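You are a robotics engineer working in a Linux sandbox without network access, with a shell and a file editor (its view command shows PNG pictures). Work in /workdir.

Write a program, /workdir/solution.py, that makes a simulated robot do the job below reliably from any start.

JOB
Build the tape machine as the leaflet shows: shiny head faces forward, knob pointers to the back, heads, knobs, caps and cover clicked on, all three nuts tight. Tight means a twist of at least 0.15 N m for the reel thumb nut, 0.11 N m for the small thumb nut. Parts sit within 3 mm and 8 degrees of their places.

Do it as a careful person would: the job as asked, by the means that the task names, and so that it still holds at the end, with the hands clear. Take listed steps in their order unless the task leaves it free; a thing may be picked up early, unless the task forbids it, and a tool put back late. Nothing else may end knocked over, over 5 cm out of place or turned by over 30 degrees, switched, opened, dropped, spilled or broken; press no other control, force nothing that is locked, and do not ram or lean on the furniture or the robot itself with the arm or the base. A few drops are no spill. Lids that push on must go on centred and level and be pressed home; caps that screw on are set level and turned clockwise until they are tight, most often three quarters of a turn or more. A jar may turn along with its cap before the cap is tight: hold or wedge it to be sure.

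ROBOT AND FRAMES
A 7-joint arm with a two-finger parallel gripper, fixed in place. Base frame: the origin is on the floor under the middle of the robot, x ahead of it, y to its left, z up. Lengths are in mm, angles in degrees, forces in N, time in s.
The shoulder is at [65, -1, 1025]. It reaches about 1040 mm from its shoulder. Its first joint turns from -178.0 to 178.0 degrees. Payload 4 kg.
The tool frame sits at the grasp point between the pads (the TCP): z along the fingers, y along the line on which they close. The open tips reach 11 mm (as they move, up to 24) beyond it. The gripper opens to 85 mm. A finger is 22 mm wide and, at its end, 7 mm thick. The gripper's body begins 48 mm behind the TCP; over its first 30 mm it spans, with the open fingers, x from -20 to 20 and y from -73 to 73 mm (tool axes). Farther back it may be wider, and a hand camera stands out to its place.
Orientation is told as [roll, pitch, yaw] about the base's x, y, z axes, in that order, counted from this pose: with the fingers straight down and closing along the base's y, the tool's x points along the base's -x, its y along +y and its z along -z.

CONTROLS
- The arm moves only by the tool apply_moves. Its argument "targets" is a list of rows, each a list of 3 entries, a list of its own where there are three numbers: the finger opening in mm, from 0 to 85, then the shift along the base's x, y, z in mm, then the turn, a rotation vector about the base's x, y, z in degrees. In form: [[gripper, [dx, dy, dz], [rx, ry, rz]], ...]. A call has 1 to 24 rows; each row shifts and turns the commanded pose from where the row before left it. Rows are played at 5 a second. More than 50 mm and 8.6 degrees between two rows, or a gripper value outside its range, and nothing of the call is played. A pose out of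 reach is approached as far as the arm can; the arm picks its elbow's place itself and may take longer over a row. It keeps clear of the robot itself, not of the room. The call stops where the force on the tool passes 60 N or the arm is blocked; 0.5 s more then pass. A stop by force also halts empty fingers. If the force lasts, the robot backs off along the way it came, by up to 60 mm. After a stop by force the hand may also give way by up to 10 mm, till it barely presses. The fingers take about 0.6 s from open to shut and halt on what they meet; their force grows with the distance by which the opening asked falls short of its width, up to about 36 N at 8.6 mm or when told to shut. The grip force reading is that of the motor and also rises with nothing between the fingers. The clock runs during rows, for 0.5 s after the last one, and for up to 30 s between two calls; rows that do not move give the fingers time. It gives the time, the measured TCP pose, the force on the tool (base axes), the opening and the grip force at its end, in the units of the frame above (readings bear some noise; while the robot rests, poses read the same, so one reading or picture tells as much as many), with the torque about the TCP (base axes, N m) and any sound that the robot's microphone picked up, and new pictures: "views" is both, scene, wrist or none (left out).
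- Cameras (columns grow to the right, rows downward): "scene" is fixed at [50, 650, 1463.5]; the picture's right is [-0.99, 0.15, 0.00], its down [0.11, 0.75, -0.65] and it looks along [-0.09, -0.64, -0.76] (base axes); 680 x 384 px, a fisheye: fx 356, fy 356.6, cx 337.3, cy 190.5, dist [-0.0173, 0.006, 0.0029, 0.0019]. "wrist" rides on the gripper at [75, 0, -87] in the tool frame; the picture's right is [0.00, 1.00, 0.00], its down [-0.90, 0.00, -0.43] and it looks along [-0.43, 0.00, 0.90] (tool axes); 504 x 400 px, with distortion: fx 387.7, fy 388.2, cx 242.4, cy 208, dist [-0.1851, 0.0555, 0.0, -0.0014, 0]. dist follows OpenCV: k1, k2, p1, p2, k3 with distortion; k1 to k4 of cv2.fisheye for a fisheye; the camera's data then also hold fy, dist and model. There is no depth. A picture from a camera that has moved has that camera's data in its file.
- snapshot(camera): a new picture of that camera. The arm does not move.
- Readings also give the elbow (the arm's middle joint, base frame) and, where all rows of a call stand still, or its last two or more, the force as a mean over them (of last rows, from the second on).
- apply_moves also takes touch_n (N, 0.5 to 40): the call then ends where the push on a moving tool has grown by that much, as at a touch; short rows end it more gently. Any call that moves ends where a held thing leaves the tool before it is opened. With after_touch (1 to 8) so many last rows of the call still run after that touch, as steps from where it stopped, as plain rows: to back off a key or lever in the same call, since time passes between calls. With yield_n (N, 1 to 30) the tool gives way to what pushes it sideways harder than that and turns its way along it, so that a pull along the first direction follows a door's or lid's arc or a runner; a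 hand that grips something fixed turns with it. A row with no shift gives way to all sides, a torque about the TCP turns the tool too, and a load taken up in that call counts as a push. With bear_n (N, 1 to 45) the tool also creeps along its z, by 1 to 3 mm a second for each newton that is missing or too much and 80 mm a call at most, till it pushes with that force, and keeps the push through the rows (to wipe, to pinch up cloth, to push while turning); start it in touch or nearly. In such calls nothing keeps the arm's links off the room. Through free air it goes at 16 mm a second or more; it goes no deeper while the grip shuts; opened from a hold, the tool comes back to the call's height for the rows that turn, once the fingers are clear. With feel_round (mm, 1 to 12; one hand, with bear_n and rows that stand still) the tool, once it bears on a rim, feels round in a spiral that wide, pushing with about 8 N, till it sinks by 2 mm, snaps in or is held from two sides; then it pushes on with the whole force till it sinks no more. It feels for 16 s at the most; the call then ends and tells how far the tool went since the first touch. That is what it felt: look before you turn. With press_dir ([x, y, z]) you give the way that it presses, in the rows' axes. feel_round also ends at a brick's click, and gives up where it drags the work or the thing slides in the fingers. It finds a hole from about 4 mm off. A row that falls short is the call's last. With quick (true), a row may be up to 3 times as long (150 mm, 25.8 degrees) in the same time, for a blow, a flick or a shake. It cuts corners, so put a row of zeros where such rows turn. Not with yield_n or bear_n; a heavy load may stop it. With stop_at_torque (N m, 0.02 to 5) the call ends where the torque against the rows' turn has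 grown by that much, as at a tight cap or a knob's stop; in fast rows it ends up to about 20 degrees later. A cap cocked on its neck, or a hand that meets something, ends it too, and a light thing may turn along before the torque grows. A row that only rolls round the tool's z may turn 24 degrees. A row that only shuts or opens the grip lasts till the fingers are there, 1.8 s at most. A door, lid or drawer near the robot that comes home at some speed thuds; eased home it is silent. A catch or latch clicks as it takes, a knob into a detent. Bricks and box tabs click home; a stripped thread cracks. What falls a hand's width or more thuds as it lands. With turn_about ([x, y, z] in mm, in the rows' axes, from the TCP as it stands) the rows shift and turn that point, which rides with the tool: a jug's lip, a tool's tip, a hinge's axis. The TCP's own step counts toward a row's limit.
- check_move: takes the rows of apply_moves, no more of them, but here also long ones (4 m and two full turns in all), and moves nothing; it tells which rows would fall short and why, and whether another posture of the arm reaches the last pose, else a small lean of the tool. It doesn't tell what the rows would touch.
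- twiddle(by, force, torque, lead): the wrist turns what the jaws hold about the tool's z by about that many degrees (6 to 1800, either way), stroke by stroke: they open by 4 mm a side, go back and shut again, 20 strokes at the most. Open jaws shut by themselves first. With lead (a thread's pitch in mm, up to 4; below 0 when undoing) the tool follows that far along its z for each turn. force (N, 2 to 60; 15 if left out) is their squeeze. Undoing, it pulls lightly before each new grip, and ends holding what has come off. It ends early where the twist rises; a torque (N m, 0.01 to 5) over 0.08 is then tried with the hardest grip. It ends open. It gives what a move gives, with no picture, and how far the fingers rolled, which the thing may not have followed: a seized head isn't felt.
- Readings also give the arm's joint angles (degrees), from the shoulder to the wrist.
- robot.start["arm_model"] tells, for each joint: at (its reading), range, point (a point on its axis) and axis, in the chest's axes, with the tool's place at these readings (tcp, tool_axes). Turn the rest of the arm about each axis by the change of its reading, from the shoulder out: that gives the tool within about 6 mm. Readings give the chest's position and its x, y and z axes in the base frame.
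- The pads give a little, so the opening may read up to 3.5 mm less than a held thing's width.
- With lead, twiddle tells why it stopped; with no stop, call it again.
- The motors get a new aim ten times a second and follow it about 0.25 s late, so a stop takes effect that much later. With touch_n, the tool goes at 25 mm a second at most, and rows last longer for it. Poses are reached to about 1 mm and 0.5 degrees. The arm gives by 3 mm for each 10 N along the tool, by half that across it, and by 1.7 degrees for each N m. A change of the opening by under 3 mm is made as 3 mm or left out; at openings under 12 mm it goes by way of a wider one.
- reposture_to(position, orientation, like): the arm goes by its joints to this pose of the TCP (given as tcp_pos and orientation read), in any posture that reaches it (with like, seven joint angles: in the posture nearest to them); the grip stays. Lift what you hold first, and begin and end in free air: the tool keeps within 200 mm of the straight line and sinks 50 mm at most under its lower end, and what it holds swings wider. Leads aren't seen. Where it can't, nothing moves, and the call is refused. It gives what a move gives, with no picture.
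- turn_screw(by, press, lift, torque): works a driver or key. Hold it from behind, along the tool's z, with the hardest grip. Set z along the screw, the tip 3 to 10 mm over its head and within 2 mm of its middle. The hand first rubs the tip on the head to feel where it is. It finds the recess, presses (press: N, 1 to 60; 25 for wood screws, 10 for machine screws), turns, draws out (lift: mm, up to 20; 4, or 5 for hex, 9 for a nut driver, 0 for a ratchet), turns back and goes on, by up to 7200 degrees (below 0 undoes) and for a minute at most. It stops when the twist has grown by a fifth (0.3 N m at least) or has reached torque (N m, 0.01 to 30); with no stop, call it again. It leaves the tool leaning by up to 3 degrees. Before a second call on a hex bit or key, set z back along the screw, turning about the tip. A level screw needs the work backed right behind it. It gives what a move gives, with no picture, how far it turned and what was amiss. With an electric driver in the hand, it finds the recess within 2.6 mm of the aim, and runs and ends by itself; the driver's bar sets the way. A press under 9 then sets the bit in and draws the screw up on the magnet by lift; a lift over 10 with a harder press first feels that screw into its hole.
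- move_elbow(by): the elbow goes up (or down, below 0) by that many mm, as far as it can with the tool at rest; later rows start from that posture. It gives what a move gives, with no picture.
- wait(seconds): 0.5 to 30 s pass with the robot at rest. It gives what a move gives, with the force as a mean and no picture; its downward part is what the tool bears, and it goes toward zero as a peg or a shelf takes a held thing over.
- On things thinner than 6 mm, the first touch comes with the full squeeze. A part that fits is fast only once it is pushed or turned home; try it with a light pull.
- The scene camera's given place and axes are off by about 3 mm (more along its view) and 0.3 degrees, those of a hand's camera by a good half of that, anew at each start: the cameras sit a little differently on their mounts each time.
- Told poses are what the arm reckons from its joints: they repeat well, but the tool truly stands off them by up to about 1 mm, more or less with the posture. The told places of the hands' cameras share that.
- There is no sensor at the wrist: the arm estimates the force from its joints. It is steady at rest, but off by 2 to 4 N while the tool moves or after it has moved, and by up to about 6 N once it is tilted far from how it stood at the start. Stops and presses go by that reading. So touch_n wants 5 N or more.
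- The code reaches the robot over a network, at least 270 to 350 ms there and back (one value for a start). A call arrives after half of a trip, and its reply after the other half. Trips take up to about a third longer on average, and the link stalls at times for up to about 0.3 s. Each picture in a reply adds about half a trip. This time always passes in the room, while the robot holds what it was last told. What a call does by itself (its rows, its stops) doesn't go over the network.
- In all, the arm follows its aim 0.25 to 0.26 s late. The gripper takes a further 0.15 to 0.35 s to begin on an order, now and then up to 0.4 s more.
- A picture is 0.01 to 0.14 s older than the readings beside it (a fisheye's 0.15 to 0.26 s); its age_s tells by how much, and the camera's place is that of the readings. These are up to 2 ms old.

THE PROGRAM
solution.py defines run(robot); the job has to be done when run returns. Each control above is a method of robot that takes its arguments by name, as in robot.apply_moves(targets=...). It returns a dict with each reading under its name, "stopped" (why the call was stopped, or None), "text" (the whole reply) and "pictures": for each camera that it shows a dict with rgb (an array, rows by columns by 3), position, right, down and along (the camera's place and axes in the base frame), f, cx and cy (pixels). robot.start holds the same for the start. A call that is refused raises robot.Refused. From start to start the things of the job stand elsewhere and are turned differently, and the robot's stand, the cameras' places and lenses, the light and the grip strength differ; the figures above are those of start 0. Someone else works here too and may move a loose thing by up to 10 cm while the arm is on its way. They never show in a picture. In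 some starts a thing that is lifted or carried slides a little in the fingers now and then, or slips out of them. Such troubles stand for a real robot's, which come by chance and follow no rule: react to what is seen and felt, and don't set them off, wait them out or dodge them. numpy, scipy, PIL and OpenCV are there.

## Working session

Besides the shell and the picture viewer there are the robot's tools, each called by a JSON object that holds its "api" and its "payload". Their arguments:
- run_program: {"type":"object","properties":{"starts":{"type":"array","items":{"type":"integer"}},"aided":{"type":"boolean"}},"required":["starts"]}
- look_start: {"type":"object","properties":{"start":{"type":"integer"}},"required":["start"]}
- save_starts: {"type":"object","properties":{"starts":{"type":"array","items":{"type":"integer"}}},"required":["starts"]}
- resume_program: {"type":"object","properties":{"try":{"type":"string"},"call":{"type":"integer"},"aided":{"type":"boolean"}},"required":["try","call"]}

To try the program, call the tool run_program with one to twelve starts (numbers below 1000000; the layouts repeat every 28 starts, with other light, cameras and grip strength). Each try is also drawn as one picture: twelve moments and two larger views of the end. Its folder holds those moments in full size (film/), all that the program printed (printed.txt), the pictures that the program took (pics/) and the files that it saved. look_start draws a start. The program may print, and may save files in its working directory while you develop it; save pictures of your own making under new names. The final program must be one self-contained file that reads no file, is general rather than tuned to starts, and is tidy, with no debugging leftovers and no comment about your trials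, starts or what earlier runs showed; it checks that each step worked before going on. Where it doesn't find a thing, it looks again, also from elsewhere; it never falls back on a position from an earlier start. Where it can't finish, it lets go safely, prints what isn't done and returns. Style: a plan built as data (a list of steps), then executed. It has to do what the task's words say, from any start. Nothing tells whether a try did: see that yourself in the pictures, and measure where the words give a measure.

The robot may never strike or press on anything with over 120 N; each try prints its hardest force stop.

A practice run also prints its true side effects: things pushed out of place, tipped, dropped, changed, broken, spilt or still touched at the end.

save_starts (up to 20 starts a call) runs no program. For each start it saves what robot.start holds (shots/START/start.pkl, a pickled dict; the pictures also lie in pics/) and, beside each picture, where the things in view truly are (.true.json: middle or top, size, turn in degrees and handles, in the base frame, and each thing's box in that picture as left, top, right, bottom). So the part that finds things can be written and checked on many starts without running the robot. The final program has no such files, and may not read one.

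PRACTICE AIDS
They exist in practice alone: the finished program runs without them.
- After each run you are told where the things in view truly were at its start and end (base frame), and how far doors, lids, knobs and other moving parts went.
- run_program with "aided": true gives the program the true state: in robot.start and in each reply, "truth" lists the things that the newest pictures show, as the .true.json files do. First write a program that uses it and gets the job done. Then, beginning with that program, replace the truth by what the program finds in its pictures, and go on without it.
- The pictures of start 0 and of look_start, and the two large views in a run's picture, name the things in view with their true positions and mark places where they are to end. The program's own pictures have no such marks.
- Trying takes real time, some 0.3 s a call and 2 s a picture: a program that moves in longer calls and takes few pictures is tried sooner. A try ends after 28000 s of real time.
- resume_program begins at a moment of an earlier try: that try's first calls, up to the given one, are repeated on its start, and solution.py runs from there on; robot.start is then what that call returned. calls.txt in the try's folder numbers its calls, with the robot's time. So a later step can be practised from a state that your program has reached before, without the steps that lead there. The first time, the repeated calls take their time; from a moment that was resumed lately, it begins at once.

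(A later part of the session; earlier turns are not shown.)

```bash
cd /workdir; cat src/60_bench.py src/70_scout.py
```

```text
# ---------------------------------------------------------------- what stands on the bench

LEAFLET_HALF, LEAFLET_DEPTH, LEAFLET_HEIGHT = 212.0, 193.0, 266.0
LEAFLET_LEAN = 135.0     # how far its top lies behind its foot, which is its frame's x axis
LEAFLET_FACE, LEAFLET_PROP = (
    np.array([(x, foot + (LEAFLET_LEAN - foot) * share, LEAFLET_HEIGHT * share)
              for x, share in grid(span(LEAFLET_HALF, 13.25), np.linspace(0, 1, 22))]) for foot in (0, LEAFLET_DEPTH))
LEAFLET_LOOK = Look(0, 5.0, (CREAM, patch(205, 0, 5, y=6)), patch(210, 5, 10, y=-15),
                    [(CREAM, grid([-203, -198, 198, 203], [5, 10])), (BARE, grid([-225, -220, 220, 225], [0, 10]))])

CHASSIS_TOP = rectangle(-162, 162, -112, 112, 2, step=5.0)[:, :3]
CHASSIS_POINTS = np.vstack(
    [CHASSIS_TOP - (0, 0, depth) for depth in (0, 17, 34, 52)]
    + [circle(radius, z, x=x, y=y, count=6)[:, :3] for x, y, radius, height in POSTS
       for z in np.arange(height, 0, -10)])
BENCH_PLACES = grid(span(800, 10), span(800, 10), [BENCH_Z]).reshape(161, 161, 3)
NEAR = 330.0     # from this distance on, a view tells like parts apart


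@dataclass(eq=False)
class Part:
    kind: Kind
    frame: np.ndarray
    score: float = 1.0
    close: bool = False      # whether it has been seen from close by
    certain: bool = False    # whether it has been told from its twin

    @property
    def centre(self):
        return carry(self.frame, self.kind.centre)

    def points(self):
        return carry(self.frame, self.kind.body)

    def covers(self, point, margin=0.0):
        local = np.abs(carry(inverse(self.frame), point)[:2])
        if self.kind.flats:
            return (local < np.array(self.kind.size[:2]) / 2 + margin).all()
        return length(local) < self.kind.radius + margin

    def contains(self, point):
        kind, (x, y, z) = self.kind, carry(inverse(self.frame), point)
        in_hub = kind.hub and np.hypot(x, y) < kind.hub[0] / 2
        return self.covers(point) and 0 < z < (kind.height if in_hub else kind.look.height)

    def overlaps(self, other):
        return any(a.covers(place_of(b.frame), 0.3 * b.kind.size[1]) for a, b in ((self, other), (other, self)))

    def verify(self, view):
        """Whether a view from close by shows the part about where it should be; if so, its pose is put right."""
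        kind = self.kind
        frame, edges = sharpen(view, kind, self.frame)
        if edges < 0.3 or resemblance(view, kind.look, frame, apart=False) < 0.1:
            return False
        self.frame, self.close = frame, True
        self.score = np.sqrt(resemblance(view, kind.look, frame)) * edges ** 2
        return True


def distinct(parts):
    kept = []
    for part in sorted(parts, key=lambda each: (each.certain, each.close, each.score), reverse=True):
        if not any(part.overlaps(other) for other in kept):
            kept.append(part)
    return kept


def find_deck(views):
    """The deck's pose if the views show it, or None."""
    for frame, _ in scan(views, DECK_LOOK, DECK_Z, (380, 0), 600, np.arange(0, 360, 4.0), least=0.12)[:1]:
        view = max(views, key=lambda each: each.shows(carry(frame, DECK_OUTLINE[:, :3])).sum())
        frame, _ = view.search(DECK_OUTLINE, frame, 12, 1.5, span(4, 0.7))
        frame = refine([view], DECK_OUTLINE, frame, (3, 3, 0, 1))
        if view.score(DECK_OUTLINE, frame) > 0.33:
            return frame
    return None


@dataclass
class Bench:
    deck: np.ndarray = None
    leaflet: np.ndarray = None
    bare: np.ndarray = None      # for each of BENCH_PLACES, whether the top was seen there
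    top: np.ndarray = None       # the same with the gaps closed that things on it leave
    loose: list = field(default_factory=list)
    built: list = field(default_factory=list)

    def seat(self, step):
        return self.deck @ pose(*step.seat)

    def mounted(self):
        return [Part(step.kind, self.seat(step)) for step in self.built]

    def over_deck(self, points):
        return (np.abs((points - place_of(self.deck)) @ self.deck[:3, :2]) < (162, 112)).all(-1)

    def floor(self, points):
        return np.where(self.over_deck(points), DECK_Z, BENCH_Z)

    def hides(self, point, eye):
        """Whether the chassis stands between a point and a camera."""
        share = (DECK_Z + 5 - point[2]) / (eye[2] - point[2])
        return share > 0 and self.over_deck(point + share * (eye - point))

    def top_in(self, view):
        """The view less the machine and the leaflet."""
        bodies = [carry(self.deck, CHASSIS_TOP)] + [part.points() for part in self.mounted()]
        return view.without(bodies + ([] if self.leaflet is None else [carry(self.leaflet, LEAFLET_FACE)]))

    def map_out(self, views):
        """Finds the leaflet and the bare top in the views of a survey."""
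        self.leaflet = None
        tops = [self.top_in(view) for view in views]
        found = scan(tops, LEAFLET_LOOK, BENCH_Z, self.deck[:2, 3], 650, np.arange(0, 360, 2.0), least=0.45)
        self.leaflet = found[0][0] if found else None
        bare = np.uint8(paint_maps([self.top_in(view) for view in views], [BARE], BENCH_PLACES)[0] > 0.5)
        self.bare, self.top = (cv2.morphologyEx(bare, cv2.MORPH_CLOSE, np.ones((size, size))) for size in (3, 13))

    def observe(self, view):
        """Brings the list of loose parts up to what a view shows."""
        def near(frame):
            return length(view.eye - place_of(frame)) < NEAR

        top = self.top_in(view)
        kept = [part for part in self.loose
                if not (near(part.frame) and top.shows(part.points()).all()) or part.verify(top)]
        kinds = dict.fromkeys(step.kind for step in PLAN if step not in self.built)
        found = [Part(kind, frame, score, near(frame))
                 for kind in kinds for frame, score in spot(top, kind) if not self.over_deck(place_of(frame))]
        self.loose = distinct(kept + found)

    def candidates(self, kind):
        """The loose parts that may be of a kind, the likeliest first."""
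        parts = [part for part in self.loose if part.kind is kind or (part.kind is TWINS.get(kind) and not part.certain)]
        return sorted(parts, key=lambda part: (part.kind is kind, part.certain, part.score), reverse=True)

    def suspects(self, views, kind, last, reach):
        """Where views show a kind's colours within reach of its last place, the likeliest place first."""
        tops, lift = [self.top_in(view) for view in views], min(kind.height, kind.size[1]) / 2 + 2
        found = [(place, score) for place, score in blotches(tops, kind, BENCH_Z + lift, last, reach)
                 if not self.over_deck(place) and self.bears(place[None])]
        found += [(place, score) for rise in (0, 12, 24, 36)
                  for place, score in blotches(views, kind, DECK_Z + lift + rise, last, reach) if self.over_deck(place)]
        peaks = []
        for place, score in sorted(found, key=lambda each: -each[1]):
            if all(length(place[:2] - other[:2]) > 6 + kind.radius for other, _ in peaks):
                peaks.append((place, score))
        return [place for place, _ in sorted(peaks, key=lambda each: -each[1] / (120 + length(each[0] - last)))]

    def bears(self, points):
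        """Whether there is bench under all of some points."""
        return sample(self.top, (points[:, 1::-1] - BENCH_PLACES[0, 0, :2]) / 10).all()

    def free_spots(self, radius):
        """Places on the bare top, within easy reach, where nothing lies within a radius."""
        cells = int(radius / 10) + 1
        reach = cv2.getStructuringElement(cv2.MORPH_ELLIPSE, (2 * cells + 1,) * 2)
        places = BENCH_PLACES[cv2.erode(self.bare, reach) > 0]
        out = length(places[:, :2] - SHOULDER[:2])
        places = places[(out > 340) & (out < 660) & (places[:, 0] > SHOULDER[0]) & ~self.over_deck(places)]
        return places[KDTree(Room(self).points[:, :2]).query(places[:, :2])[0] > radius]


def corners_of(boxes):
    return np.where(grid(*[(0, 1)] * 3)[:, None], boxes[:, 1], boxes[:, 0]).reshape(-1, 3)


class Room:
    """What the hand has to keep clear of: all that stands on the bench, but for one part."""

    def __init__(self, bench, but=None):
        self.floor = bench.floor
        clouds = [part.points() for part in bench.loose + bench.mounted() if part is not but]
        if bench.leaflet is not None:
            clouds += [carry(bench.leaflet, LEAFLET_FACE), carry(bench.leaflet, LEAFLET_PROP)]
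        self.points = np.vstack(clouds + [carry(bench.deck, CHASSIS_POINTS)])

    def headroom(self, hand, boxes):
        """How high some boxes in the hand's frame are over the bench or the deck."""
        corners = carry(hand, corners_of(boxes))
        return (corners[:, 2] - self.floor(corners)).min()

    def clearance(self, hand, opening, load=None):
        """The least distance of the hand and its load from anything; below 0 where they collide."""
        boxes = [BODY_BOXES, finger_boxes(opening)]
        if load:
            boxes.append([(load.points().min(0), load.points().max(0))])
        boxes = np.vstack(boxes)
        headroom = min(30.0, self.headroom(hand, BODY_BOXES) - 8)
        points = carry(inverse(hand), self.points[length(self.points[:, :2] - hand[:2, 3]) < 380])
        points = points[(np.abs(points[:, :2]) < 130).all(1) & (points[:, 2] > -75)]
        if not len(points):
            return headroom
        beyond = np.maximum(boxes[:, None, 0] - points, points - boxes[:, None, 1])
        distances = length(np.maximum(beyond, 0)) + np.minimum(beyond.max(-1), 0)
        return min(headroom, (distances.min(1) - 4.0 * (np.arange(len(boxes)) < len(BODY_BOXES))).min())

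    def unease(self, hand, opening):
        """How ill it suits the arm to come down into a pose; infinite if it cannot."""
        twist, lean = abs(twist_of(hand) - 180), tilt_of(hand)
        if not (twist <= 160 and reachable(hand) and reachable(raised(hand, 60))
                and (lean < 20 or wrist_allows(hand)) and self.headroom(hand, finger_boxes(opening)) > 0.5):
            return np.inf
        room = 10.0
        for distance in (0, 12, 30, 60):
            room = min(room, self.clearance(backed(hand, distance), opening))
            if room < 1.5:
                return np.inf
        return max(0, twist - 60) / 25 + lean / 8 - room


# ---------------------------------------------------------------- getting about and looking

SURVEY_HEIGHT, TRAVEL_HEIGHT = 1075.0, 895.0
# The ways across the bench: their height, and how far in they swing.
WAYS = ((TRAVEL_HEIGHT, None), (TRAVEL_HEIGHT + 40, None), (TRAVEL_HEIGHT, 420.0), (SURVEY_HEIGHT + 20, None))
# A survey's stations: how far out they look, their bearing from the machine's, and the hand's twist and pitch.
SURVEY = ([(390, angle, 20, 12) for angle in (-51, -17, 17, 51)]
          + [(690, angle, 180, 33) for angle in (52, 26, 0, -26, -52)])
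# The views that the camera is calibrated with: twist, pitch, distance and the point on the deck.
DECK_VIEWS = ((120, 0, 260, (-50, -30)), (50, 0, 300, (0, -20)), (90, 15, 240, (40, -40)),
              (180, -10, 280, (0, -20)), (250, 0, 200, (10, -60)), (310, 0, 300, (0, -20)))
UPRIGHT = 7.0    # a part that seems to lean less than this is taken to stand


class Scout:
    """Takes the hand about the bench and keeps track of what stands on it."""

    def __init__(self, robot):
        self.arm = Arm(robot)
        self.bench = Bench()
        self.tone = None
        self.chance = np.random.default_rng(0)    # so that no search is made twice from the same places
        self.mirages = []                         # where the fingers found nothing of what seemed to lie there

    def way_to(self, goal):
        """The clearest route to a pose, and its clearance."""
        arm = self.arm
        if arm.contorted():
            arm.unfold(SURVEY_HEIGHT + 25)
        room, ways = Room(self.bench), []
        for height, inner in WAYS:
            route = arm.route(goal, height, inner)
            ways.append((route, min(room.clearance(hand, arm.opening, arm.load) for hand in route)))
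            if ways[-1][1] > 12:
                break
        return max(ways, key=lambda way: way[1])

    def go(self, goal, look=False, route=None):
        if route is None:
            route, clearance = self.way_to(goal)
            if clearance < 0:
                raise Trouble("there is no clear way")
        self.arm.move(*route, look=look)
        hand = self.arm.hand
        if self.arm.reply["stopped"] or length(place_of(hand) - place_of(goal)) > 6:
            raise Trouble("the arm did not get where it was going")

    def back_off(self):
        """Draws the hand up out of what stands round it."""
        hand = self.arm.hand
        if hand[2, 3] < TRAVEL_HEIGHT:
            self.arm.move(backed(hand, min(40, TRAVEL_HEIGHT - hand[2, 3])), step=10)
            self.arm.move(eased(raised(self.arm.hand, max(0, TRAVEL_HEIGHT - self.arm.hand[2, 3]))))

    def view(self):
        view = self.arm.view()
        view = view.without([carry(view.hand, self.arm.load.points())] if self.arm.load else [])
        return view.balance(bench_tone([view]) if self.tone is None else self.tone)

    def look(self, goal, route=None):
        self.go(goal, True, route)
        return self.view()

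    def look_from_any(self, goals):
        """A view from the first of some poses that there is a clear way to, as a list; empty if there is none."""
        for goal in goals:
            route, clearance = self.way_to(goal)
            if clearance > 10:
                return [self.look(goal, route)]
        return []

    def look_down(self, radius, angle, twist, pitch):
        """A view from high above a place on the bench."""
        goal = aimed(around(radius, np.clip(angle, -95, 95), BENCH_Z), 455, twist, pitch)
        self.arm.move(*self.arm.route(goal, SURVEY_HEIGHT), look=True)
        return self.view()

    def look_over(self, point, distance):
        """Looks at a point from above, and notes the parts that show."""
        for view in self.look_from_any(aimed(point, distance, twist, 12) for twist in (180, 120, 240)):
            self.bench.observe(view)

    def look_round(self, point, distance, pitch):
        """Views of a point from all the sides that the hand can get to."""
        twists = np.array([65, 140, 220, 295]) + self.chance.uniform(-20, 20)
        return [view for twist in (twists if twist_of(self.arm.hand) < 180 else twists[::-1])
                for view in self.look_from_any(aimed(point, distance + more, twist, pitch) for more in (0, 50, 110))]

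    def survey(self, scatter=0.0):
        """Views of the whole bench."""
        further, aside = scatter * self.chance.uniform(-1, 1, 2) * (60, 13)
        middle = bearing(place_of(self.bench.deck)) + aside
        return [self.look_down(radius + further, middle + angle, *turn) for radius, angle, *turn in SURVEY]

    def find_machine(self):
        """Looks round, from the nearest side on, till the deck shows."""
        here, views = bearing(place_of(self.arm.hand)), []
        angles = sorted(span(60, 30), key=lambda angle: abs(angle - 0.7 * here))
        for radius, twist, pitch in ((470, 20, 3), (640, 180, 30)):
            for angle in angles:
                views.append(self.look_down(radius, angle, twist, pitch))
                deck = find_deck(views[-3:])
                if deck is not None:
                    self.bench.deck = deck
                    return
        raise Trouble("the chassis is nowhere to be seen")

    def calibrate(self, wide_views):
        bench = self.bench
        edges = carry(bench.deck, DECK_OUTLINE[:, :3])
        views = [max(wide_views, key=lambda view: view.shows(edges).sum())]
        for twist, pitch, distance, point in DECK_VIEWS:
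            views += self.look_from_any([aimed(carry(bench.deck, (*point, 0)), distance, twist, pitch)])
        bench.deck = calibrate(views, bench.deck, self.arm.lens)
        if np.median([view.score(DECK_OUTLINE, bench.deck) for view in views]) < 0.35:
            raise Trouble("the deck's edges do not fit the pictures")

    def take_stock(self):
        """Finds the machine, the leaflet and the parts, and calibrates the hand camera."""
        self.arm.opening = 85.0
        self.arm.unfold(SURVEY_HEIGHT + 25)
        self.find_machine()
        views = self.survey()
        self.tone = bench_tone(views)
        views = [view.balance(self.tone) for view in views]
        self.bench.map_out(views)
        self.calibrate(views)
        self.bench.map_out(views)
        for view in views:
            self.bench.observe(view)

    def sight_deck(self):
        """The deck's pose as the camera has it from here, which also takes out the arm's own error."""
        view = self.view().without(part.points() for part in self.bench.mounted())
        deck = refine([view], DECK_OUTLINE, self.bench.deck, (1, 1, 0, 0.2))
        shown = DECK_OUTLINE[view.shows(carry(deck, DECK_OUTLINE[:, :3]))]
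        self.note('deck', place_of(deck) - place_of(self.bench.deck), len(shown), view.score(shown, deck))
        if len(shown) > 25 and view.score(shown, deck) < 0.25:
            self.find_machine()
            raise Trouble("the chassis is not where it was")
        return deck

    def seek(self, kind, last):
        """The likeliest part of a kind, or the one at the place of the last; looks ever wider if there is none."""
        bench = self.bench

        def searches():
            yield
            self.arm.opening = 85.0
            for part in sorted(bench.loose, key=lambda part: abs(part.kind.radius - kind.radius)):
                part.certain = False
                if part in bench.loose and not part.close and abs(part.kind.radius - kind.radius) < 3:
                    yield self.look_over(place_of(part.frame), 230)
            for _ in range(2):
                yield [bench.observe(view) for view in self.survey(1.0)]

        for _ in searches():
            parts = bench.candidates(kind)
            if parts:
                return next((part for part in parts if last and part.overlaps(last)), parts[0])
        self.arm.left_at = last.centre if last else place_of(bench.deck)
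        raise Trouble(f"no {kind.name} is to be seen standing on the bench")

    def make_out(self, views, kind, place, effort):
        """A part that lies any way up near a place, as the nearest views have it; it scores 0 if none is there."""
        bench = self.bench
        views = sorted((view for view in views if view.shows(place[None])[0] and not bench.hides(place, view.eye)),
                       key=lambda view: length(view.eye - place))[:4]
        if not views:
            return Part(kind, pose(*place), 0.0)
        part = Part(kind, *lying(views, kind, place, bench.floor(place), effort))
        part.score -= 0.25 * sum(length(part.centre - mirage) < 10 for mirage in self.mirages)
        part.score *= not any(other.contains(part.centre) for other in bench.loose + bench.mounted())
        return part

    def trace(self, kind):
        """Finds a part that has left the fingers, however it lies: round where it was left, then ever wider."""
        arm, bench = self.arm, self.bench
        last = np.array([*arm.left_at[:2], bench.floor(arm.left_at)])
        arm.opening = 85.0

        def examined():
            for search, reach in ((lambda: self.look_round(last, 290, 5), 220),
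                                  (lambda: self.look_round(place_of(bench.deck), 340, 12), 500),
                                  (lambda: self.survey(1.0), 900)):
                views = search()
                guesses = [self.make_out(views, kind, place, 0.4)
                           for place in bench.suspects(views, kind, last, reach)[:12]]
                guesses = [guess for guess in distinct(guesses)[:3] if guess.score > 0.15]
                self.note('guesses', [(guess.centre.round().tolist(), round(guess.score, 2)) for guess in guesses])
                for guess in guesses:
                    if guess.score > guesses[0].score - 0.4:
                        yield self.make_out(self.look_round(guess.centre, 160 + kind.radius, -8), kind, guess.centre, 2)

        best = Part(kind, pose(), 0.0)
        for part in examined():
            self.note('examined', part.centre, tilt_of(part.frame), part.score)
            best = max(best, part, key=lambda each: each.score)
            if best.score > 0.9:
                break
        if best.score < 0.25:
            arm.left_at = None
            raise Trouble(f"the {kind.name} is nowhere to be seen")
        if kind.either_way and tilt_of(best.frame) > 90:
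            best.frame = best.frame @ pose(z=kind.height, roll=180)
        if tilt_of(best.frame) < UPRIGHT:
            best.frame = upright(best.frame @ pose(*kind.centre)) @ pose(*-kind.centre)
        arm.left_at = best.centre
        return best
```

```bash
cd /workdir; cat src/75_grips.py src/80_handle.py
```

```text
# ---------------------------------------------------------------- ways to hold a part

PLAY = 8.0     # how much wider than a part the fingers open


@dataclass
class Grip:
    hand: np.ndarray     # the hand's pose in the part's frame
    width: float
    skew: float = 0.0    # how far the closing fingers turn the part

    @property
    def opening(self):
        return self.width * (1 + 0.8 * abs(np.sin(np.radians(self.skew)))) + PLAY

    def on(self, part):
        return part.frame @ pose(y=part.kind.middle, yaw=self.skew) @ pose(y=-part.kind.middle) @ self.hand


@cache
def standing_grips(kind):
    """Three lists of grips on a part that stands: straight from above, leaned, and any that will do."""
    def grips(step, leans, rolls=(0,), skews=(0,), shifts=(0,)):
        return [Grip(pose(x=shift) @ kind.hold(turn, lean, roll), kind.width(turn), skew)
                for turn in kind.flats or range(0, 360, step)
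                for lean, roll, skew, shift in grid(leans, rolls, skews, shifts)]

    leans = span(48, 6)
    odd = {"shifts": span(56, 28)} if kind.symmetry == 180 else {"skews": span(24, 12)} if kind.flats else {}
    rolls = [roll for roll in span(12, 6) if not roll or (kind.width() + 11) * abs(roll) / 57 < kind.wall - 5]
    return grips(10, [0]), grips(15, leans), grips(30, leans, rolls, **odd)


def tipped_grips(part, floor):
    """The grips on a part that has tipped: across its axis or by its ends, with the hand leaned any way."""
    kind, up = part.kind, part.frame[2, :3]
    across = np.degrees(np.arctan2(up[1], up[0])) + np.array([0, 20, -20, 180, 200, 160])
    turns = kind.flats or (across if abs(up[2]) < 0.97 else range(0, 360, 20))
    lines = [(pose(yaw=turn)[:3, 1], kind.width(turn)) for turn in turns]
    lines += [(np.array([0, 0, way]), kind.height) for way in (-1, 1)]
    grips = []
    for line, width in lines:
        if abs(line @ up) > 0.6:
            continue
        back = up - (up @ line) * line
        back /= length(back)
        aim = np.eye(4)
        aim[:3, :3] = np.c_[np.cross(line, back), line, back]
        aim[:3, 3] = kind.centre + (0, 0, 0.22 * kind.height * (1 - abs(line[2])) * (1 if up[2] > -0.5 else -1))
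        for lean in span(60, 10):
            for depth in (9, 6, 4, 2.5):
                hand = aim @ pose(pitch=lean) @ pose(-7 * np.sin(np.radians(lean)), 0, tip_depth(width) - depth)
                if carry(part.frame @ hand, corners_of(finger_boxes(width)))[:, 2].min() > floor + 1.5:
                    grips.append(Grip(hand, width))
                    break
    return grips


def unrest(kind, tilt):
    """How ill a part ends that is let go at a tilt: below 90 it stands up, and it is better lying than upside down."""
    steady = np.degrees(np.arctan2(min(kind.size[:2]), kind.height)) - 22
    tilt = min(tilt, 180 - tilt) if kind.either_way else tilt
    return tilt if tilt < min(steady, 35) else 90 + abs(tilt - 90)


def ways_to_rest(kind, held):
    """The hand's tilts at which it may set down a part that it holds so, each with its unrest, the best first."""
    tilts = [pose(pitch=lean) for lean in np.arange(-40, 66, 5)]
    if tilt_of(held) < 50:
        tilt = inverse(held)
        tilts.insert(0, inverse(upright(tilt)) @ tilt)
    return sorted(((unrest(kind, tilt_of(tilt @ held)), tilt) for tilt in tilts), key=lambda way: way[0])


# ---------------------------------------------------------------- taking up and setting down

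class Handler(Scout):
    """Gets a part into the fingers, whatever the way it lies."""

    @property
    def grip(self):
        return Grip(inverse(self.arm.load.frame), self.arm.width)

    def seating(self, step, grip, room):
        """Of the turns in which a part fits its seat, the easiest for a grip: its unease, and that turn."""
        seat = self.bench.seat(step)
        return min((room.unease(seat @ pose(yaw=turn) @ grip.hand, grip.opening), turn)
                   for turn in range(0, 360, step.kind.symmetry or 10))

    def choose_grip(self, part, step):
        """The best grip on a part, or None, and whether that grip will also do to mount it."""
        bench, kind, room = self.bench, part.kind, Room(self.bench, part)

        def taking(grip):
            hand = grip.on(part)
            return (room.unease(hand, grip.opening) + abs(grip.skew) / 12
                    + 4 * bench.hides(place_of(part.frame), carry(hand, CAMERA))
                    + abs(wrap(yaw_of(hand) - yaw_of(self.arm.hand))) / 300)

        def mounting(grip):
            return taking(grip) + (self.seating(step, grip, room)[0] if kind.symmetry else 0)

        def righting(grip):
            cost = taking(grip)
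            return cost if cost == np.inf else cost + ways_to_rest(kind, inverse(grip.hand))[0][0] / 3

        straight, *others = standing_grips(kind)
        if tilt_of(part.frame) < UPRIGHT:
            choices = [(straight, mounting)] + [(grips, taking) for grips in (straight, *others)]
        elif kind.hub:
            choices = [(straight + others[0], righting)]
        else:
            choices = [(tipped_grips(part, bench.floor(part.centre)), righting)]
        for grips, cost in choices:
            costs = [cost(grip) for grip in grips]
            if min(costs, default=np.inf) < np.inf:
                return grips[np.argmin(costs)], cost is mounting
        return None, False

    def choose_drag(self, part):
        """Where the shut fingertips can bear on a part, and a way that takes it to where it can be gripped."""
        bench, kind, room = self.bench, part.kind, Room(self.bench, part)
        others, floor = KDTree(room.points), bench.floor(part.centre)
        if tilt_of(part.frame) < UPRIGHT:
            grips = sum(standing_grips(kind)[:2], [])[::1 if kind.flats else 7]
        else:
            grips = tipped_grips(part, floor)
        top = (*part.centre[:2], max(part.points()[:, 2].max(), part.centre[2] + kind.height / 2 * part.frame[2, 2]))
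        hands = [pose(*top, yaw) @ pose(pitch=lean) @ pose(-11 * np.sign(lean), 0, tip_depth(0))
                 for yaw, lean in grid(span(170, 20), span(45, 15))]
        hands = sorted((hand for hand in hands if room.unease(hand, 0) < np.inf), key=lambda hand: room.unease(hand, 0))
        least = min(8, others.query(part.points())[0].min())
        for way in sorted(grid(span(160, 20), span(160, 20), [0]), key=length)[1:]:
            stages = [pose(*way * share) for share in (0.25, 0.5, 0.75, 1)]
            points = np.vstack([carry(stage, part.points()) for stage in stages])
            borne = bench.over_deck(points).all() if floor == DECK_Z else bench.bears(points)
            moved = Part(kind, stages[-1] @ part.frame)
            if (borne and others.query(points)[0].min() >= least
                    and any(room.unease(grip.on(moved), grip.opening + 8) < 5 for grip in grips)):
                for hand in hands:
                    if all(room.unease(stage @ hand, 0) < np.inf for stage in stages):
                        return hand, way
        raise Trouble(f"there is no room to grip the {kind.name}")

    def drag(self, part, hand, way):
        arm = self.arm
        arm.set_fingers(0)
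        arm.move(raised(hand, 30), raised(hand, 10))
        arm.touch_down(raised(hand, -3))
        arm.move(pose(*way) @ arm.hand, step=5, bear_n=8, press_dir=[0, 0, -1])
        part.frame = pose(*way) @ part.frame
        arm.move(raised(arm.hand, 45))

    def straddle(self, hand):
        """Lowers the open fingers round a part."""
        arm = self.arm
        arm.move(backed(hand, 45))
        arm.move(backed(hand, 3), step=10, touch_n=10)
        if arm.reply["stopped"]:
            raise Trouble("something is in the way of the fingers")
        arm.move(hand, look=True)

    def close_on(self, part, grip):
        arm = self.arm
        arm.settle(grip.on(part), 0.8)
        arm.set_fingers(0, look=True)
        self.note('closed', arm.width, grip.width)
        if not -4 < arm.width - grip.width < 3:
            self.mirages += [part.centre] * (arm.width < grip.width / 2)
            arm.set_fingers(grip.opening)
            raise Trouble(f"the fingers did not close on the {part.kind.name}")
        # The fingers centre the part between them and square it, if it has flats.
        held = inverse(grip.hand)
        held[[0, 2], 3] = (inverse(arm.hand) @ part.frame)[[0, 2], 3]
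        self.bench.loose = [other for other in self.bench.loose if other is not part]
        arm.load, arm.left_at = replace(part, frame=held, score=0.0), None

    def lift(self):
        arm = self.arm
        arm.clicked = False
        arm.move(raised(arm.hand, 60 if self.bench.over_deck(place_of(arm.carried)) else 25), step=13)
        if arm.reply["stopped"]:
            self.let_go()
            raise Trouble("the part is stuck")

    def let_go(self):
        self.arm.unload()
        self.arm.set_fingers(self.arm.width + PLAY)

    def check_load(self, fresh=False):
        """Measures in a picture how the load sits in the fingers; unless it is fresh, it must not have shifted."""
        arm, load = self.arm, self.arm.load
        view = arm.view() if not fresh else self.bench.top_in(arm.view())
        frame, edges = gauge(view, load.kind, arm.carried)
        shift, turn = gap(frame, arm.carried), load.kind.misturn(frame, arm.carried)
        self.note('gauge', place_of(inverse(arm.hand) @ frame) - place_of(load.frame), turn, edges)
        if edges > max(0.2, 0.5 * load.score) and shift < (3 if fresh else 1.5) and turn < (25 if fresh else 6):
            load.frame, load.score = inverse(arm.hand) @ frame, edges
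        elif not fresh:
            raise Trouble(f"the {load.kind.name} has shifted in the fingers")

    def take(self, part, grip, high):
        """Grips a part that stands on the bench and was seen in a view from high over it."""
        kind = part.kind
        self.straddle(grip.on(part))
        low = self.bench.top_in(self.view())
        if low.shows(part.points()).mean() > 0.4:
            if kind in TWINS and not part.certain:
                (part.kind, part.frame), part.certain = which_twin(high, low, part.frame), True
            frame, edges = refit([low], part.kind, part.frame)
            self.note('low', part.kind.name, place_of(frame) - place_of(part.frame), edges)
            if edges < 0.2:
                part.certain = False
                raise Trouble(f"the {kind.name} is no longer there")
            part.frame = frame
        if part.kind is not kind:
            raise Trouble(f"it is not the {kind.name}")
        self.close_on(part, grip)

    def resting_place(self, step):
        """A pose of the hand that sets its load on a free spot, best so that it can go straight on to its seat."""
        bench, load, grip, room = self.bench, self.arm.load, self.grip, Room(self.bench)
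        kind, here = load.kind, place_of(self.arm.carried)
        fitting = [each for each in standing_grips(kind)[0]
                   if not kind.symmetry or self.seating(step, each, room)[0] < np.inf]
        spots = [spot for margin in (55, 35, 20)
                 for spot in sorted(bench.free_spots(kind.radius + margin), key=lambda spot: length(spot - here))[:600:15]]
        twists = sorted(span(150, 30) + 180, key=lambda twist: abs(twist - twist_of(self.arm.hand)))
        for _, tilt in ways_to_rest(kind, load.frame):
            lowest = min(carry(tilt, load.points())[:, 2].min(),
                         carry(tilt, corners_of(finger_boxes(grip.width)))[:, 2].min() - 1)
            offset = pose(*-carry(tilt, load.centre)[:2], -lowest) @ tilt
            for hand in (pose(*spot, bearing(spot) + twist) @ offset for spot in spots for twist in twists):
                frame = hand @ load.frame
                if room.unease(hand, grip.opening) < tilt_of(tilt) / 20 and (
                        tilt_of(frame) > 2 or any(room.unease(frame @ each.hand, each.opening) < 0 for each in fitting)):
                    return hand
        raise Trouble("there is no free spot on the bench")

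    def put_down(self, step):
        arm, bench, load = self.arm, self.bench, self.arm.load
        hand = self.resting_place(step)
        self.note('put down', place_of(hand), twist_of(hand), tilt_of(hand), tilt_of(hand @ load.frame))
        bench.observe(self.look(raised(hand, 55)))
        if Room(bench).clearance(hand, self.grip.opening, load) < 1.5:
            raise Trouble("the spot is no longer free")
        arm.move(raised(hand, 18))
        arm.touch_down(raised(hand, -4))
        frame, early = hand @ load.frame, arm.hand[2, 3] - hand[2, 3]
        self.let_go()
        if tilt_of(frame) < 2 and frame[2, 3] < BENCH_Z + 2 and early < 10:
            bench.loose.append(replace(load, frame=upright(frame), score=1.0))
            arm.left_at = None
        arm.move(raised(arm.hand, 45))

    def fetch(self, step):
        """Takes up a part for a step; one that stands awkwardly is first moved to a better place."""
        bench, arm = self.bench, self.arm
        part = view = None
        for _ in range(14):
            part = self.seek(step.kind, part)
            grip, straight = self.choose_grip(part, step)
            hand, way = (grip.on(part), None) if grip else self.choose_drag(part)
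            hover = raised(hand, 50 + part.kind.radius)
            arm.opening = grip.opening if grip else 40.0
            if (view is None or length(place_of(hover) - place_of(arm.hand)) > 25
                    or length(turn_between(hover, arm.hand)) > 25):
                view = self.look(hover)
                there = part.verify(bench.top_in(view))
                self.note('hover', part.kind.name, place_of(part.frame), there, part.score, straight, tilt_of(hand))
                if not there:
                    bench.loose.remove(part)
                    self.look_over(place_of(part.frame), 310)
                else:
                    bench.observe(view)
                continue
            if grip:
                self.take(part, grip, view)
                if straight:
                    self.check_load(fresh=True)
                    return self.lift()
                self.lift()
                self.put_down(step)
                if arm.left_at is not None:
                    raise Trouble(f"the {step.kind.name} may not stand where it was set down")
            else:
                self.drag(part, hand, way)
            view = None
        raise Trouble(f"the {step.kind.name} could not be taken up")
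```

```bash
cd /workdir; cat src/85_build.py dev/rec.py dev/e10.py
```

```text
# ---------------------------------------------------------------- building

ATTEMPTS = 10


class Builder(Handler):
    def __init__(self, robot):
        super().__init__(robot)
        self.regripped = False    # whether the part has had a second go on its post since it was brought

    def is_on_post(self, part, step):
        seat, kind = self.bench.seat(step), step.kind
        return (tilt_of(part.frame) < UPRIGHT and gap(part.frame, seat) < 2.5
                and part.frame[2, 3] - seat[2, 3] < kind.catch and kind.misturn(part.frame, seat) < 4)

    def retrieve(self, step):
        """Gets a part that has left the fingers to stand on the bench, or grips it on its post; True for that."""
        arm, bench = self.arm, self.bench
        for _ in range(5):
            if arm.left_at is None:
                return False
            part = self.trace(step.kind)
            if tilt_of(part.frame) < UPRIGHT and part.frame[2, 3] < BENCH_Z + 2.5:
                bench.loose.append(Part(step.kind, raised(part.frame, BENCH_Z - part.frame[2, 3]), close=True))
                arm.left_at = None
                return False
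            grip, _ = self.choose_grip(part, step)
            hand, way = (grip.on(part), None) if grip else self.choose_drag(part)
            self.note('rescue', bool(grip), twist_of(hand), tilt_of(hand), self.is_on_post(part, step))
            arm.opening = grip.opening if grip else 40.0
            self.go(backed(hand, 60))
            if not grip:
                self.drag(part, hand, way)
                continue
            self.straddle(hand)
            self.close_on(part, grip)
            if self.is_on_post(part, step) and not self.regripped:
                self.regripped = True
                return True
            self.lift()
            self.put_down(step)
        raise Trouble(f"the {step.kind.name} does not come to stand")

    def bring(self, step):
        """Carries the load over its seat; gives the seat as it is seen from there."""
        self.regripped = False
        _, turn = self.seating(step, self.grip, Room(self.bench))
        seat = pose(*step.seat, turn)
        self.go(upright(raised(self.bench.deck @ seat @ self.grip.hand, step.rise + 40)), look=True)
        self.check_load()
        return self.sight_deck() @ seat

    def insert(self, step, seat):
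        """Lowers the load on to its post, feeling for the hole where it catches."""
        arm, catch = self.arm, step.kind.catch

        def is_on(height):
            self.note('at', place_of(inverse(pose(*place_of(seat), yaw_of(arm.hand))) @ arm.carried), tilt_of(arm.hand))
            return (arm.clicked or arm.carried[2, 3] - seat[2, 3] < height) and gap(arm.carried, seat) < 4

        for again in range(2):
            hand = upright(seat @ self.grip.hand)
            hand = pose(*(place_of(seat) - place_of(hand @ arm.load.frame))) @ hand
            arm.move(raised(hand, step.rise + 15))
            arm.move(raised(hand, step.rise + 5), step=4)
            for _ in range(3):
                arm.touch_down(raised(hand, -4), step=2.5)
                arm.bear(10)
                if is_on(catch - 1):
                    return
                arm.bear(12, feel_round=3)
                if is_on(catch):
                    return
                if gap(arm.carried, seat) > 3:
                    break
                hand = pose(*arm.hand[:2, 3], hand[2, 3], yaw_of(hand))
            arm.move(upright(raised(arm.hand, seat[2, 3] + step.rise + 20 - arm.carried[2, 3])), step=10, look=True)
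            self.check_load()
        raise Trouble(f"the {step.kind.name} does not go on")

    def press(self, kind, seat, forces):
        """Presses on a part with shut fingertips, ever harder till it clicks; tells whether it then is home."""
        arm = self.arm
        hand = pose(*carry(seat, (0, 0, kind.height)), yaw_of(arm.hand)) @ pose(z=tip_depth(0))
        arm.move(pose(*arm.hand[:2, 3], hand[2, 3] + 26, yaw_of(hand)))
        arm.set_fingers(0)
        arm.move(raised(hand, 26), raised(hand, 12))
        arm.touch_down(raised(hand, -4))
        self.note('touch', arm.hand[2, 3] - hand[2, 3])
        if arm.reply["stopped"] and arm.hand[2, 3] - hand[2, 3] < kind.catch:
            for force in forces:
                if not arm.clicked:
                    arm.push(force)
            arm.push(6)
        height = arm.hand[2, 3] - hand[2, 3]
        self.note('press', height, arm.clicked)
        arm.move(raised(arm.hand, 24))
        return abs(height) < 2.5

    def click_on(self, step, seat):
        arm, kind = self.arm, step.kind
        if kind.has_pointer and not (arm.clicked or self.regripped):
            self.check_load()
            arm.move(arm.carried @ pose(yaw=yaw_of(seat) - yaw_of(arm.carried)) @ self.grip.hand, rest=1)
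        for force in (16, 24):
            if not arm.clicked:
                arm.push(force)
        self.note('in grip', arm.clicked, place_of(inverse(seat) @ arm.carried))
        arm.push(2)
        self.let_go()
        if not (self.press(kind, seat, (24, 34, 45)) and arm.clicked):
            raise Trouble(f"the {kind.name} does not click home")

    def screw_on(self, step, seat):
        arm, kind = self.arm, step.kind
        arm.bear(4)
        arm.unload()
        arm.opening = kind.width() + PLAY
        for _ in range(5):
            arm.call("twiddle", by=1800, lead=1.0, torque=1.4 * kind.torque, force=20)
            if arm.reply["stopped"]:
                break
        tight = "twist" in str(arm.reply["stopped"])
        if not (self.press(kind, seat, ()) and tight):
            raise Trouble(f"the {kind.name} is not tight")

    def slide_on(self, step, seat):
        self.arm.bear(2, 6)
        self.let_go()

    def inspect(self, step, seat):
        arm, kind = self.arm, step.kind
        arm.opening = max(arm.opening, min(85.0, kind.size[1] + PLAY))
        arm.move(pose(*seat[:2, 3], seat[2, 3] + step.rise + kind.height + 50, yaw_of(arm.hand)), look=True)
        frame, edges = sharpen(self.view(), kind, seat)
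        self.note('result', place_of(inverse(seat) @ frame), kind.misturn(frame, seat), edges)
        if edges < 0.3 or gap(frame, seat) > 2.5 or kind.misturn(frame, seat) > 5:
            raise Trouble(f"the {kind.name} does not sit right")

    def mount(self, step):
        """Does a step from wherever an earlier attempt at it has left off."""
        if self.arm.load:
            self.put_down(step)
        if self.retrieve(step):
            seat = self.sight_deck() @ pose(*step.seat, yaw_of(inverse(self.bench.deck) @ self.arm.carried))
        else:
            self.fetch(step)
            seat = self.bring(step)
            self.insert(step, seat)
        {"loose": self.slide_on, "click": self.click_on, "screw": self.screw_on}[step.kind.fit](step, seat)
        self.inspect(step, seat)
        self.arm.left_at = None
        self.bench.built.append(step)

    def persist(self, action, *arguments):
        """Tries something till it works; the last trouble is passed on."""
        for attempt in range(ATTEMPTS):
            try:
                if attempt:
                    self.back_off()
                return action(*arguments)
            except Trouble as trouble:
                self.note('TROUBLE', trouble)
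                if attempt == ATTEMPTS - 1:
                    raise

    def withdraw(self, step):
        """Sets down what the hand may still hold, and raises it clear of the work."""
        arm = self.arm
        self.back_off()
        if arm.load:
            with suppress(Trouble):
                self.put_down(step)
        if arm.load:
            arm.touch_down(raised(arm.hand, BENCH_Z - 5 - arm.carried[2, 3]), step=4)
            self.let_go()
        self.back_off()
        arm.move(eased(raised(arm.hand, 60)))


def run(robot):
    builder = Builder(robot)
    step = PLAN[0]
    try:
        builder.persist(builder.take_stock)
        for step in PLAN:
            builder.note(step)
            builder.persist(builder.mount, step)
        print("The tape machine is built.")
    except Trouble as trouble:
        print(f"Stopped: {trouble}.")
        print("Not done:", "; ".join(str(each) for each in PLAN if each not in builder.bench.built))
    with suppress(Trouble):
        builder.persist(builder.withdraw, step)

# ---- dev only
import pickle, time, os, traceback
np.set_printoptions(suppress=True,precision=2,linewidth=200)
class Rec:
    def __init__(s,robot,verbose=False):
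        s.r=robot; s.start=robot.start; s.Refused=robot.Refused; s.n=0; s.truth={}; s.verbose=verbose
        s.f=open('calls.log','w'); s.p=open('replies.pkl','wb'); s.keep('start',{},robot.start)
    def keep(s,name,kw,r):
        for t in r.get('truth',[]) or []: s.truth[(t['name'],tuple(t['centre']))]=t
        q=dict(r); q['pictures']={k:{**v,'rgb':cv2.imencode('.jpg',np.ascontiguousarray(v['rgb']),[1,97,cv2.IMWRITE_JPEG_SAMPLING_FACTOR,cv2.IMWRITE_JPEG_SAMPLING_FACTOR_444])[1]} for k,v in (r.get('pictures') or {}).items() if k=='wrist'}
        pickle.dump((s.n,name,kw,q),s.p); s.p.flush()
        k={a:b for a,b in kw.items() if a not in('targets','views')}
        if 'targets' in kw: k['d']=np.round(np.sum([t[1] for t in kw['targets']],0),1).tolist(); k['g']=round(kw['targets'][-1][0],1); k['n']=len(kw['targets'])
        known=('t:','tcp_pos','orientation','force:','mean force','torque:','gripper_width','finger_force','joint angles','elbow','chest','joints allow','pictures','stops so far')
        ex=' | '.join(l for l in r.get('text','').split('\n') if l and not l.startswith(known))
        line=f"{s.n} t{r.get('t')} {name.replace('apply_moves','mv')} {k} -> {r.get('tcp_pos')} {r.get('orientation')} F{r.get('force')} w{r.get('gripper_width')} ff{r.get('finger_force')} {'PIC ' if q['pictures'] else ''}{ex}".replace("'",'').replace(', ',',')
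        s.f.write(line+'\n'); s.f.flush()
        if s.verbose: print(line)
    def note(s,*a): s.f.write('## '+' '.join(map(str,a))+'\n'); s.f.flush()
    def __getattr__(s,name):
        def f(**kw):
            r=getattr(s.r,name)(**kw); s.n+=1; s.keep(name,kw,r); return r
        return f
def save_state(S,rb,name='state.pkl'):
    B=S.bench
    pickle.dump(dict(lens=S.arm.lens,tone=S.tone,deck=B.deck,leaflet=B.leaflet,bare=B.bare,loose=[(p.kind.name,p.frame,p.score) for p in B.loose],built=len(B.built),call=rb.n,truth=list(rb.truth.values())),open(name,'wb'))

# ---- dev runner: start numbers >= 500000 drop parts on purpose
real_run=run
def run(robot):
    st=int(os.getcwd().split('start')[-1].split('_')[0]); rb=Rec(robot); rng=np.random.default_rng(st); me=[]
    def note(s,*a):
        if not me: me.append(s)
        if isinstance(a[0],Step):
            s.dropped=False
            if not s.bench.built: save_state(s,rb)
            pickle.dump((s.arm.lens,s.tone,s.bench,PLAN.index(a[0])),open(f'bench{rb.n}.pkl','wb')) if False else None
        if a[0]=='TROUBLE': print(PLAN[len(s.bench.built)] if len(s.bench.built)<18 else 'end','call',rb.n,a[1])
        if a[0]=='examined':
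            k=PLAN[len(s.bench.built)].kind; c=[t for t in s.arm.reply.get('truth') or [] if t['name']==k.name]
            if c: t=min(c,key=lambda t:length(np.array(t['centre'])-a[1])); a=(*a,'TRUE',(np.array(t['centre'])-a[1]).round(1),t.get('tilt'))
        rb.note(*[round(float(x),2) if isinstance(x,(float,np.floating)) else x for x in a])
    Builder.note=note
    if st>=500000:
        bring=Builder.bring
        def dropping(s,step):
            if s.dropped or rng.random()>DROP: return bring(s,step)
            s.dropped=True; A=s.arm; B=s.bench; seat=bring(s,step); mode=rng.random()
            if mode<.55:
                A.move(raised(A.hand,-rng.uniform(0,32)))
                if rng.random()<.6: A.move(pose(*rng.normal(0,14,2))@A.hand) if step.rise>20 or A.carried[2,3]>DECK_Z+48 else A.move(pose(*rng.normal(0,4,2))@A.hand)
            elif mode<.75: s.go(upright(pose(*carry(B.deck,(rng.uniform(-170,170),rng.uniform(-120,120),0))[:2],TRAVEL_HEIGHT,yaw_of(A.hand))))
            else:
                sp=B.free_spots(step.kind.radius+45); q=sp[rng.integers(len(sp))]; s.go(pose(*q[:2],TRAVEL_HEIGHT,bearing(q)+180,-rng.uniform(0,38)))
            s.let_go(); raise Trouble('DROPPED')
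        Builder.bring=dropping
    real_run(rb)
    if me: me[0].arm.move(me[0].arm.hand,look=True)
    print('cpu',round(time.process_time()),'calls',rb.n)
DROP=.4
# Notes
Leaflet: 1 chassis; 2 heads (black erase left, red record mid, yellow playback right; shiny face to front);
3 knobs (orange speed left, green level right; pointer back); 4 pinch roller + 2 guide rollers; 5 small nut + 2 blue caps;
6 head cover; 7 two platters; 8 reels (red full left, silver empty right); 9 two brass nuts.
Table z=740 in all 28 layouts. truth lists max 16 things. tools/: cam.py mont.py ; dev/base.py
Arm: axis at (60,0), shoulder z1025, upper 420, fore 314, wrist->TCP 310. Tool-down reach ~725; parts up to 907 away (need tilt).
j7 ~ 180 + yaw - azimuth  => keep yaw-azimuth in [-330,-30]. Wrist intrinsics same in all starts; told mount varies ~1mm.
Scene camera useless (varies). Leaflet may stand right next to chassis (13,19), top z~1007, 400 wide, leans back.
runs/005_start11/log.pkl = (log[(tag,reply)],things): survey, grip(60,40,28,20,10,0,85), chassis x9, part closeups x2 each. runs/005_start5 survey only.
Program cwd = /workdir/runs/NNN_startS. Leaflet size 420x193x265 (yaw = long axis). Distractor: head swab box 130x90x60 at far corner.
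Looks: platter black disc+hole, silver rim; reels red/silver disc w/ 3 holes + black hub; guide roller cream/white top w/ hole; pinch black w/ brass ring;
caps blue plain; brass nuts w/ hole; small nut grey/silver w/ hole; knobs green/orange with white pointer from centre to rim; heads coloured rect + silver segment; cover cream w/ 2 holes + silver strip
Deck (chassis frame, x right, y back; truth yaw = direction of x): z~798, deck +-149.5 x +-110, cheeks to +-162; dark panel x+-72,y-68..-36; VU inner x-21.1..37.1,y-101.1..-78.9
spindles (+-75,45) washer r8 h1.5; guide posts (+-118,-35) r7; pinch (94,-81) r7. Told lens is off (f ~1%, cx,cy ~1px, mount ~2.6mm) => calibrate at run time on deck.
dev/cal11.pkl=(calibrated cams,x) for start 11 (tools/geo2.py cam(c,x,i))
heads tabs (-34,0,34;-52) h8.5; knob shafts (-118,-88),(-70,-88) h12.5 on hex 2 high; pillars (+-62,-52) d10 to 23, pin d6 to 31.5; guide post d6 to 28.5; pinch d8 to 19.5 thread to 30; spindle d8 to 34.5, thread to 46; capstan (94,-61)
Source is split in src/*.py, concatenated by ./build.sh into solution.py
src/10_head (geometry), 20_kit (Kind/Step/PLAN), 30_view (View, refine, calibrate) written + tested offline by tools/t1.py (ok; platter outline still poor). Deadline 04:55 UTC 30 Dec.
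```

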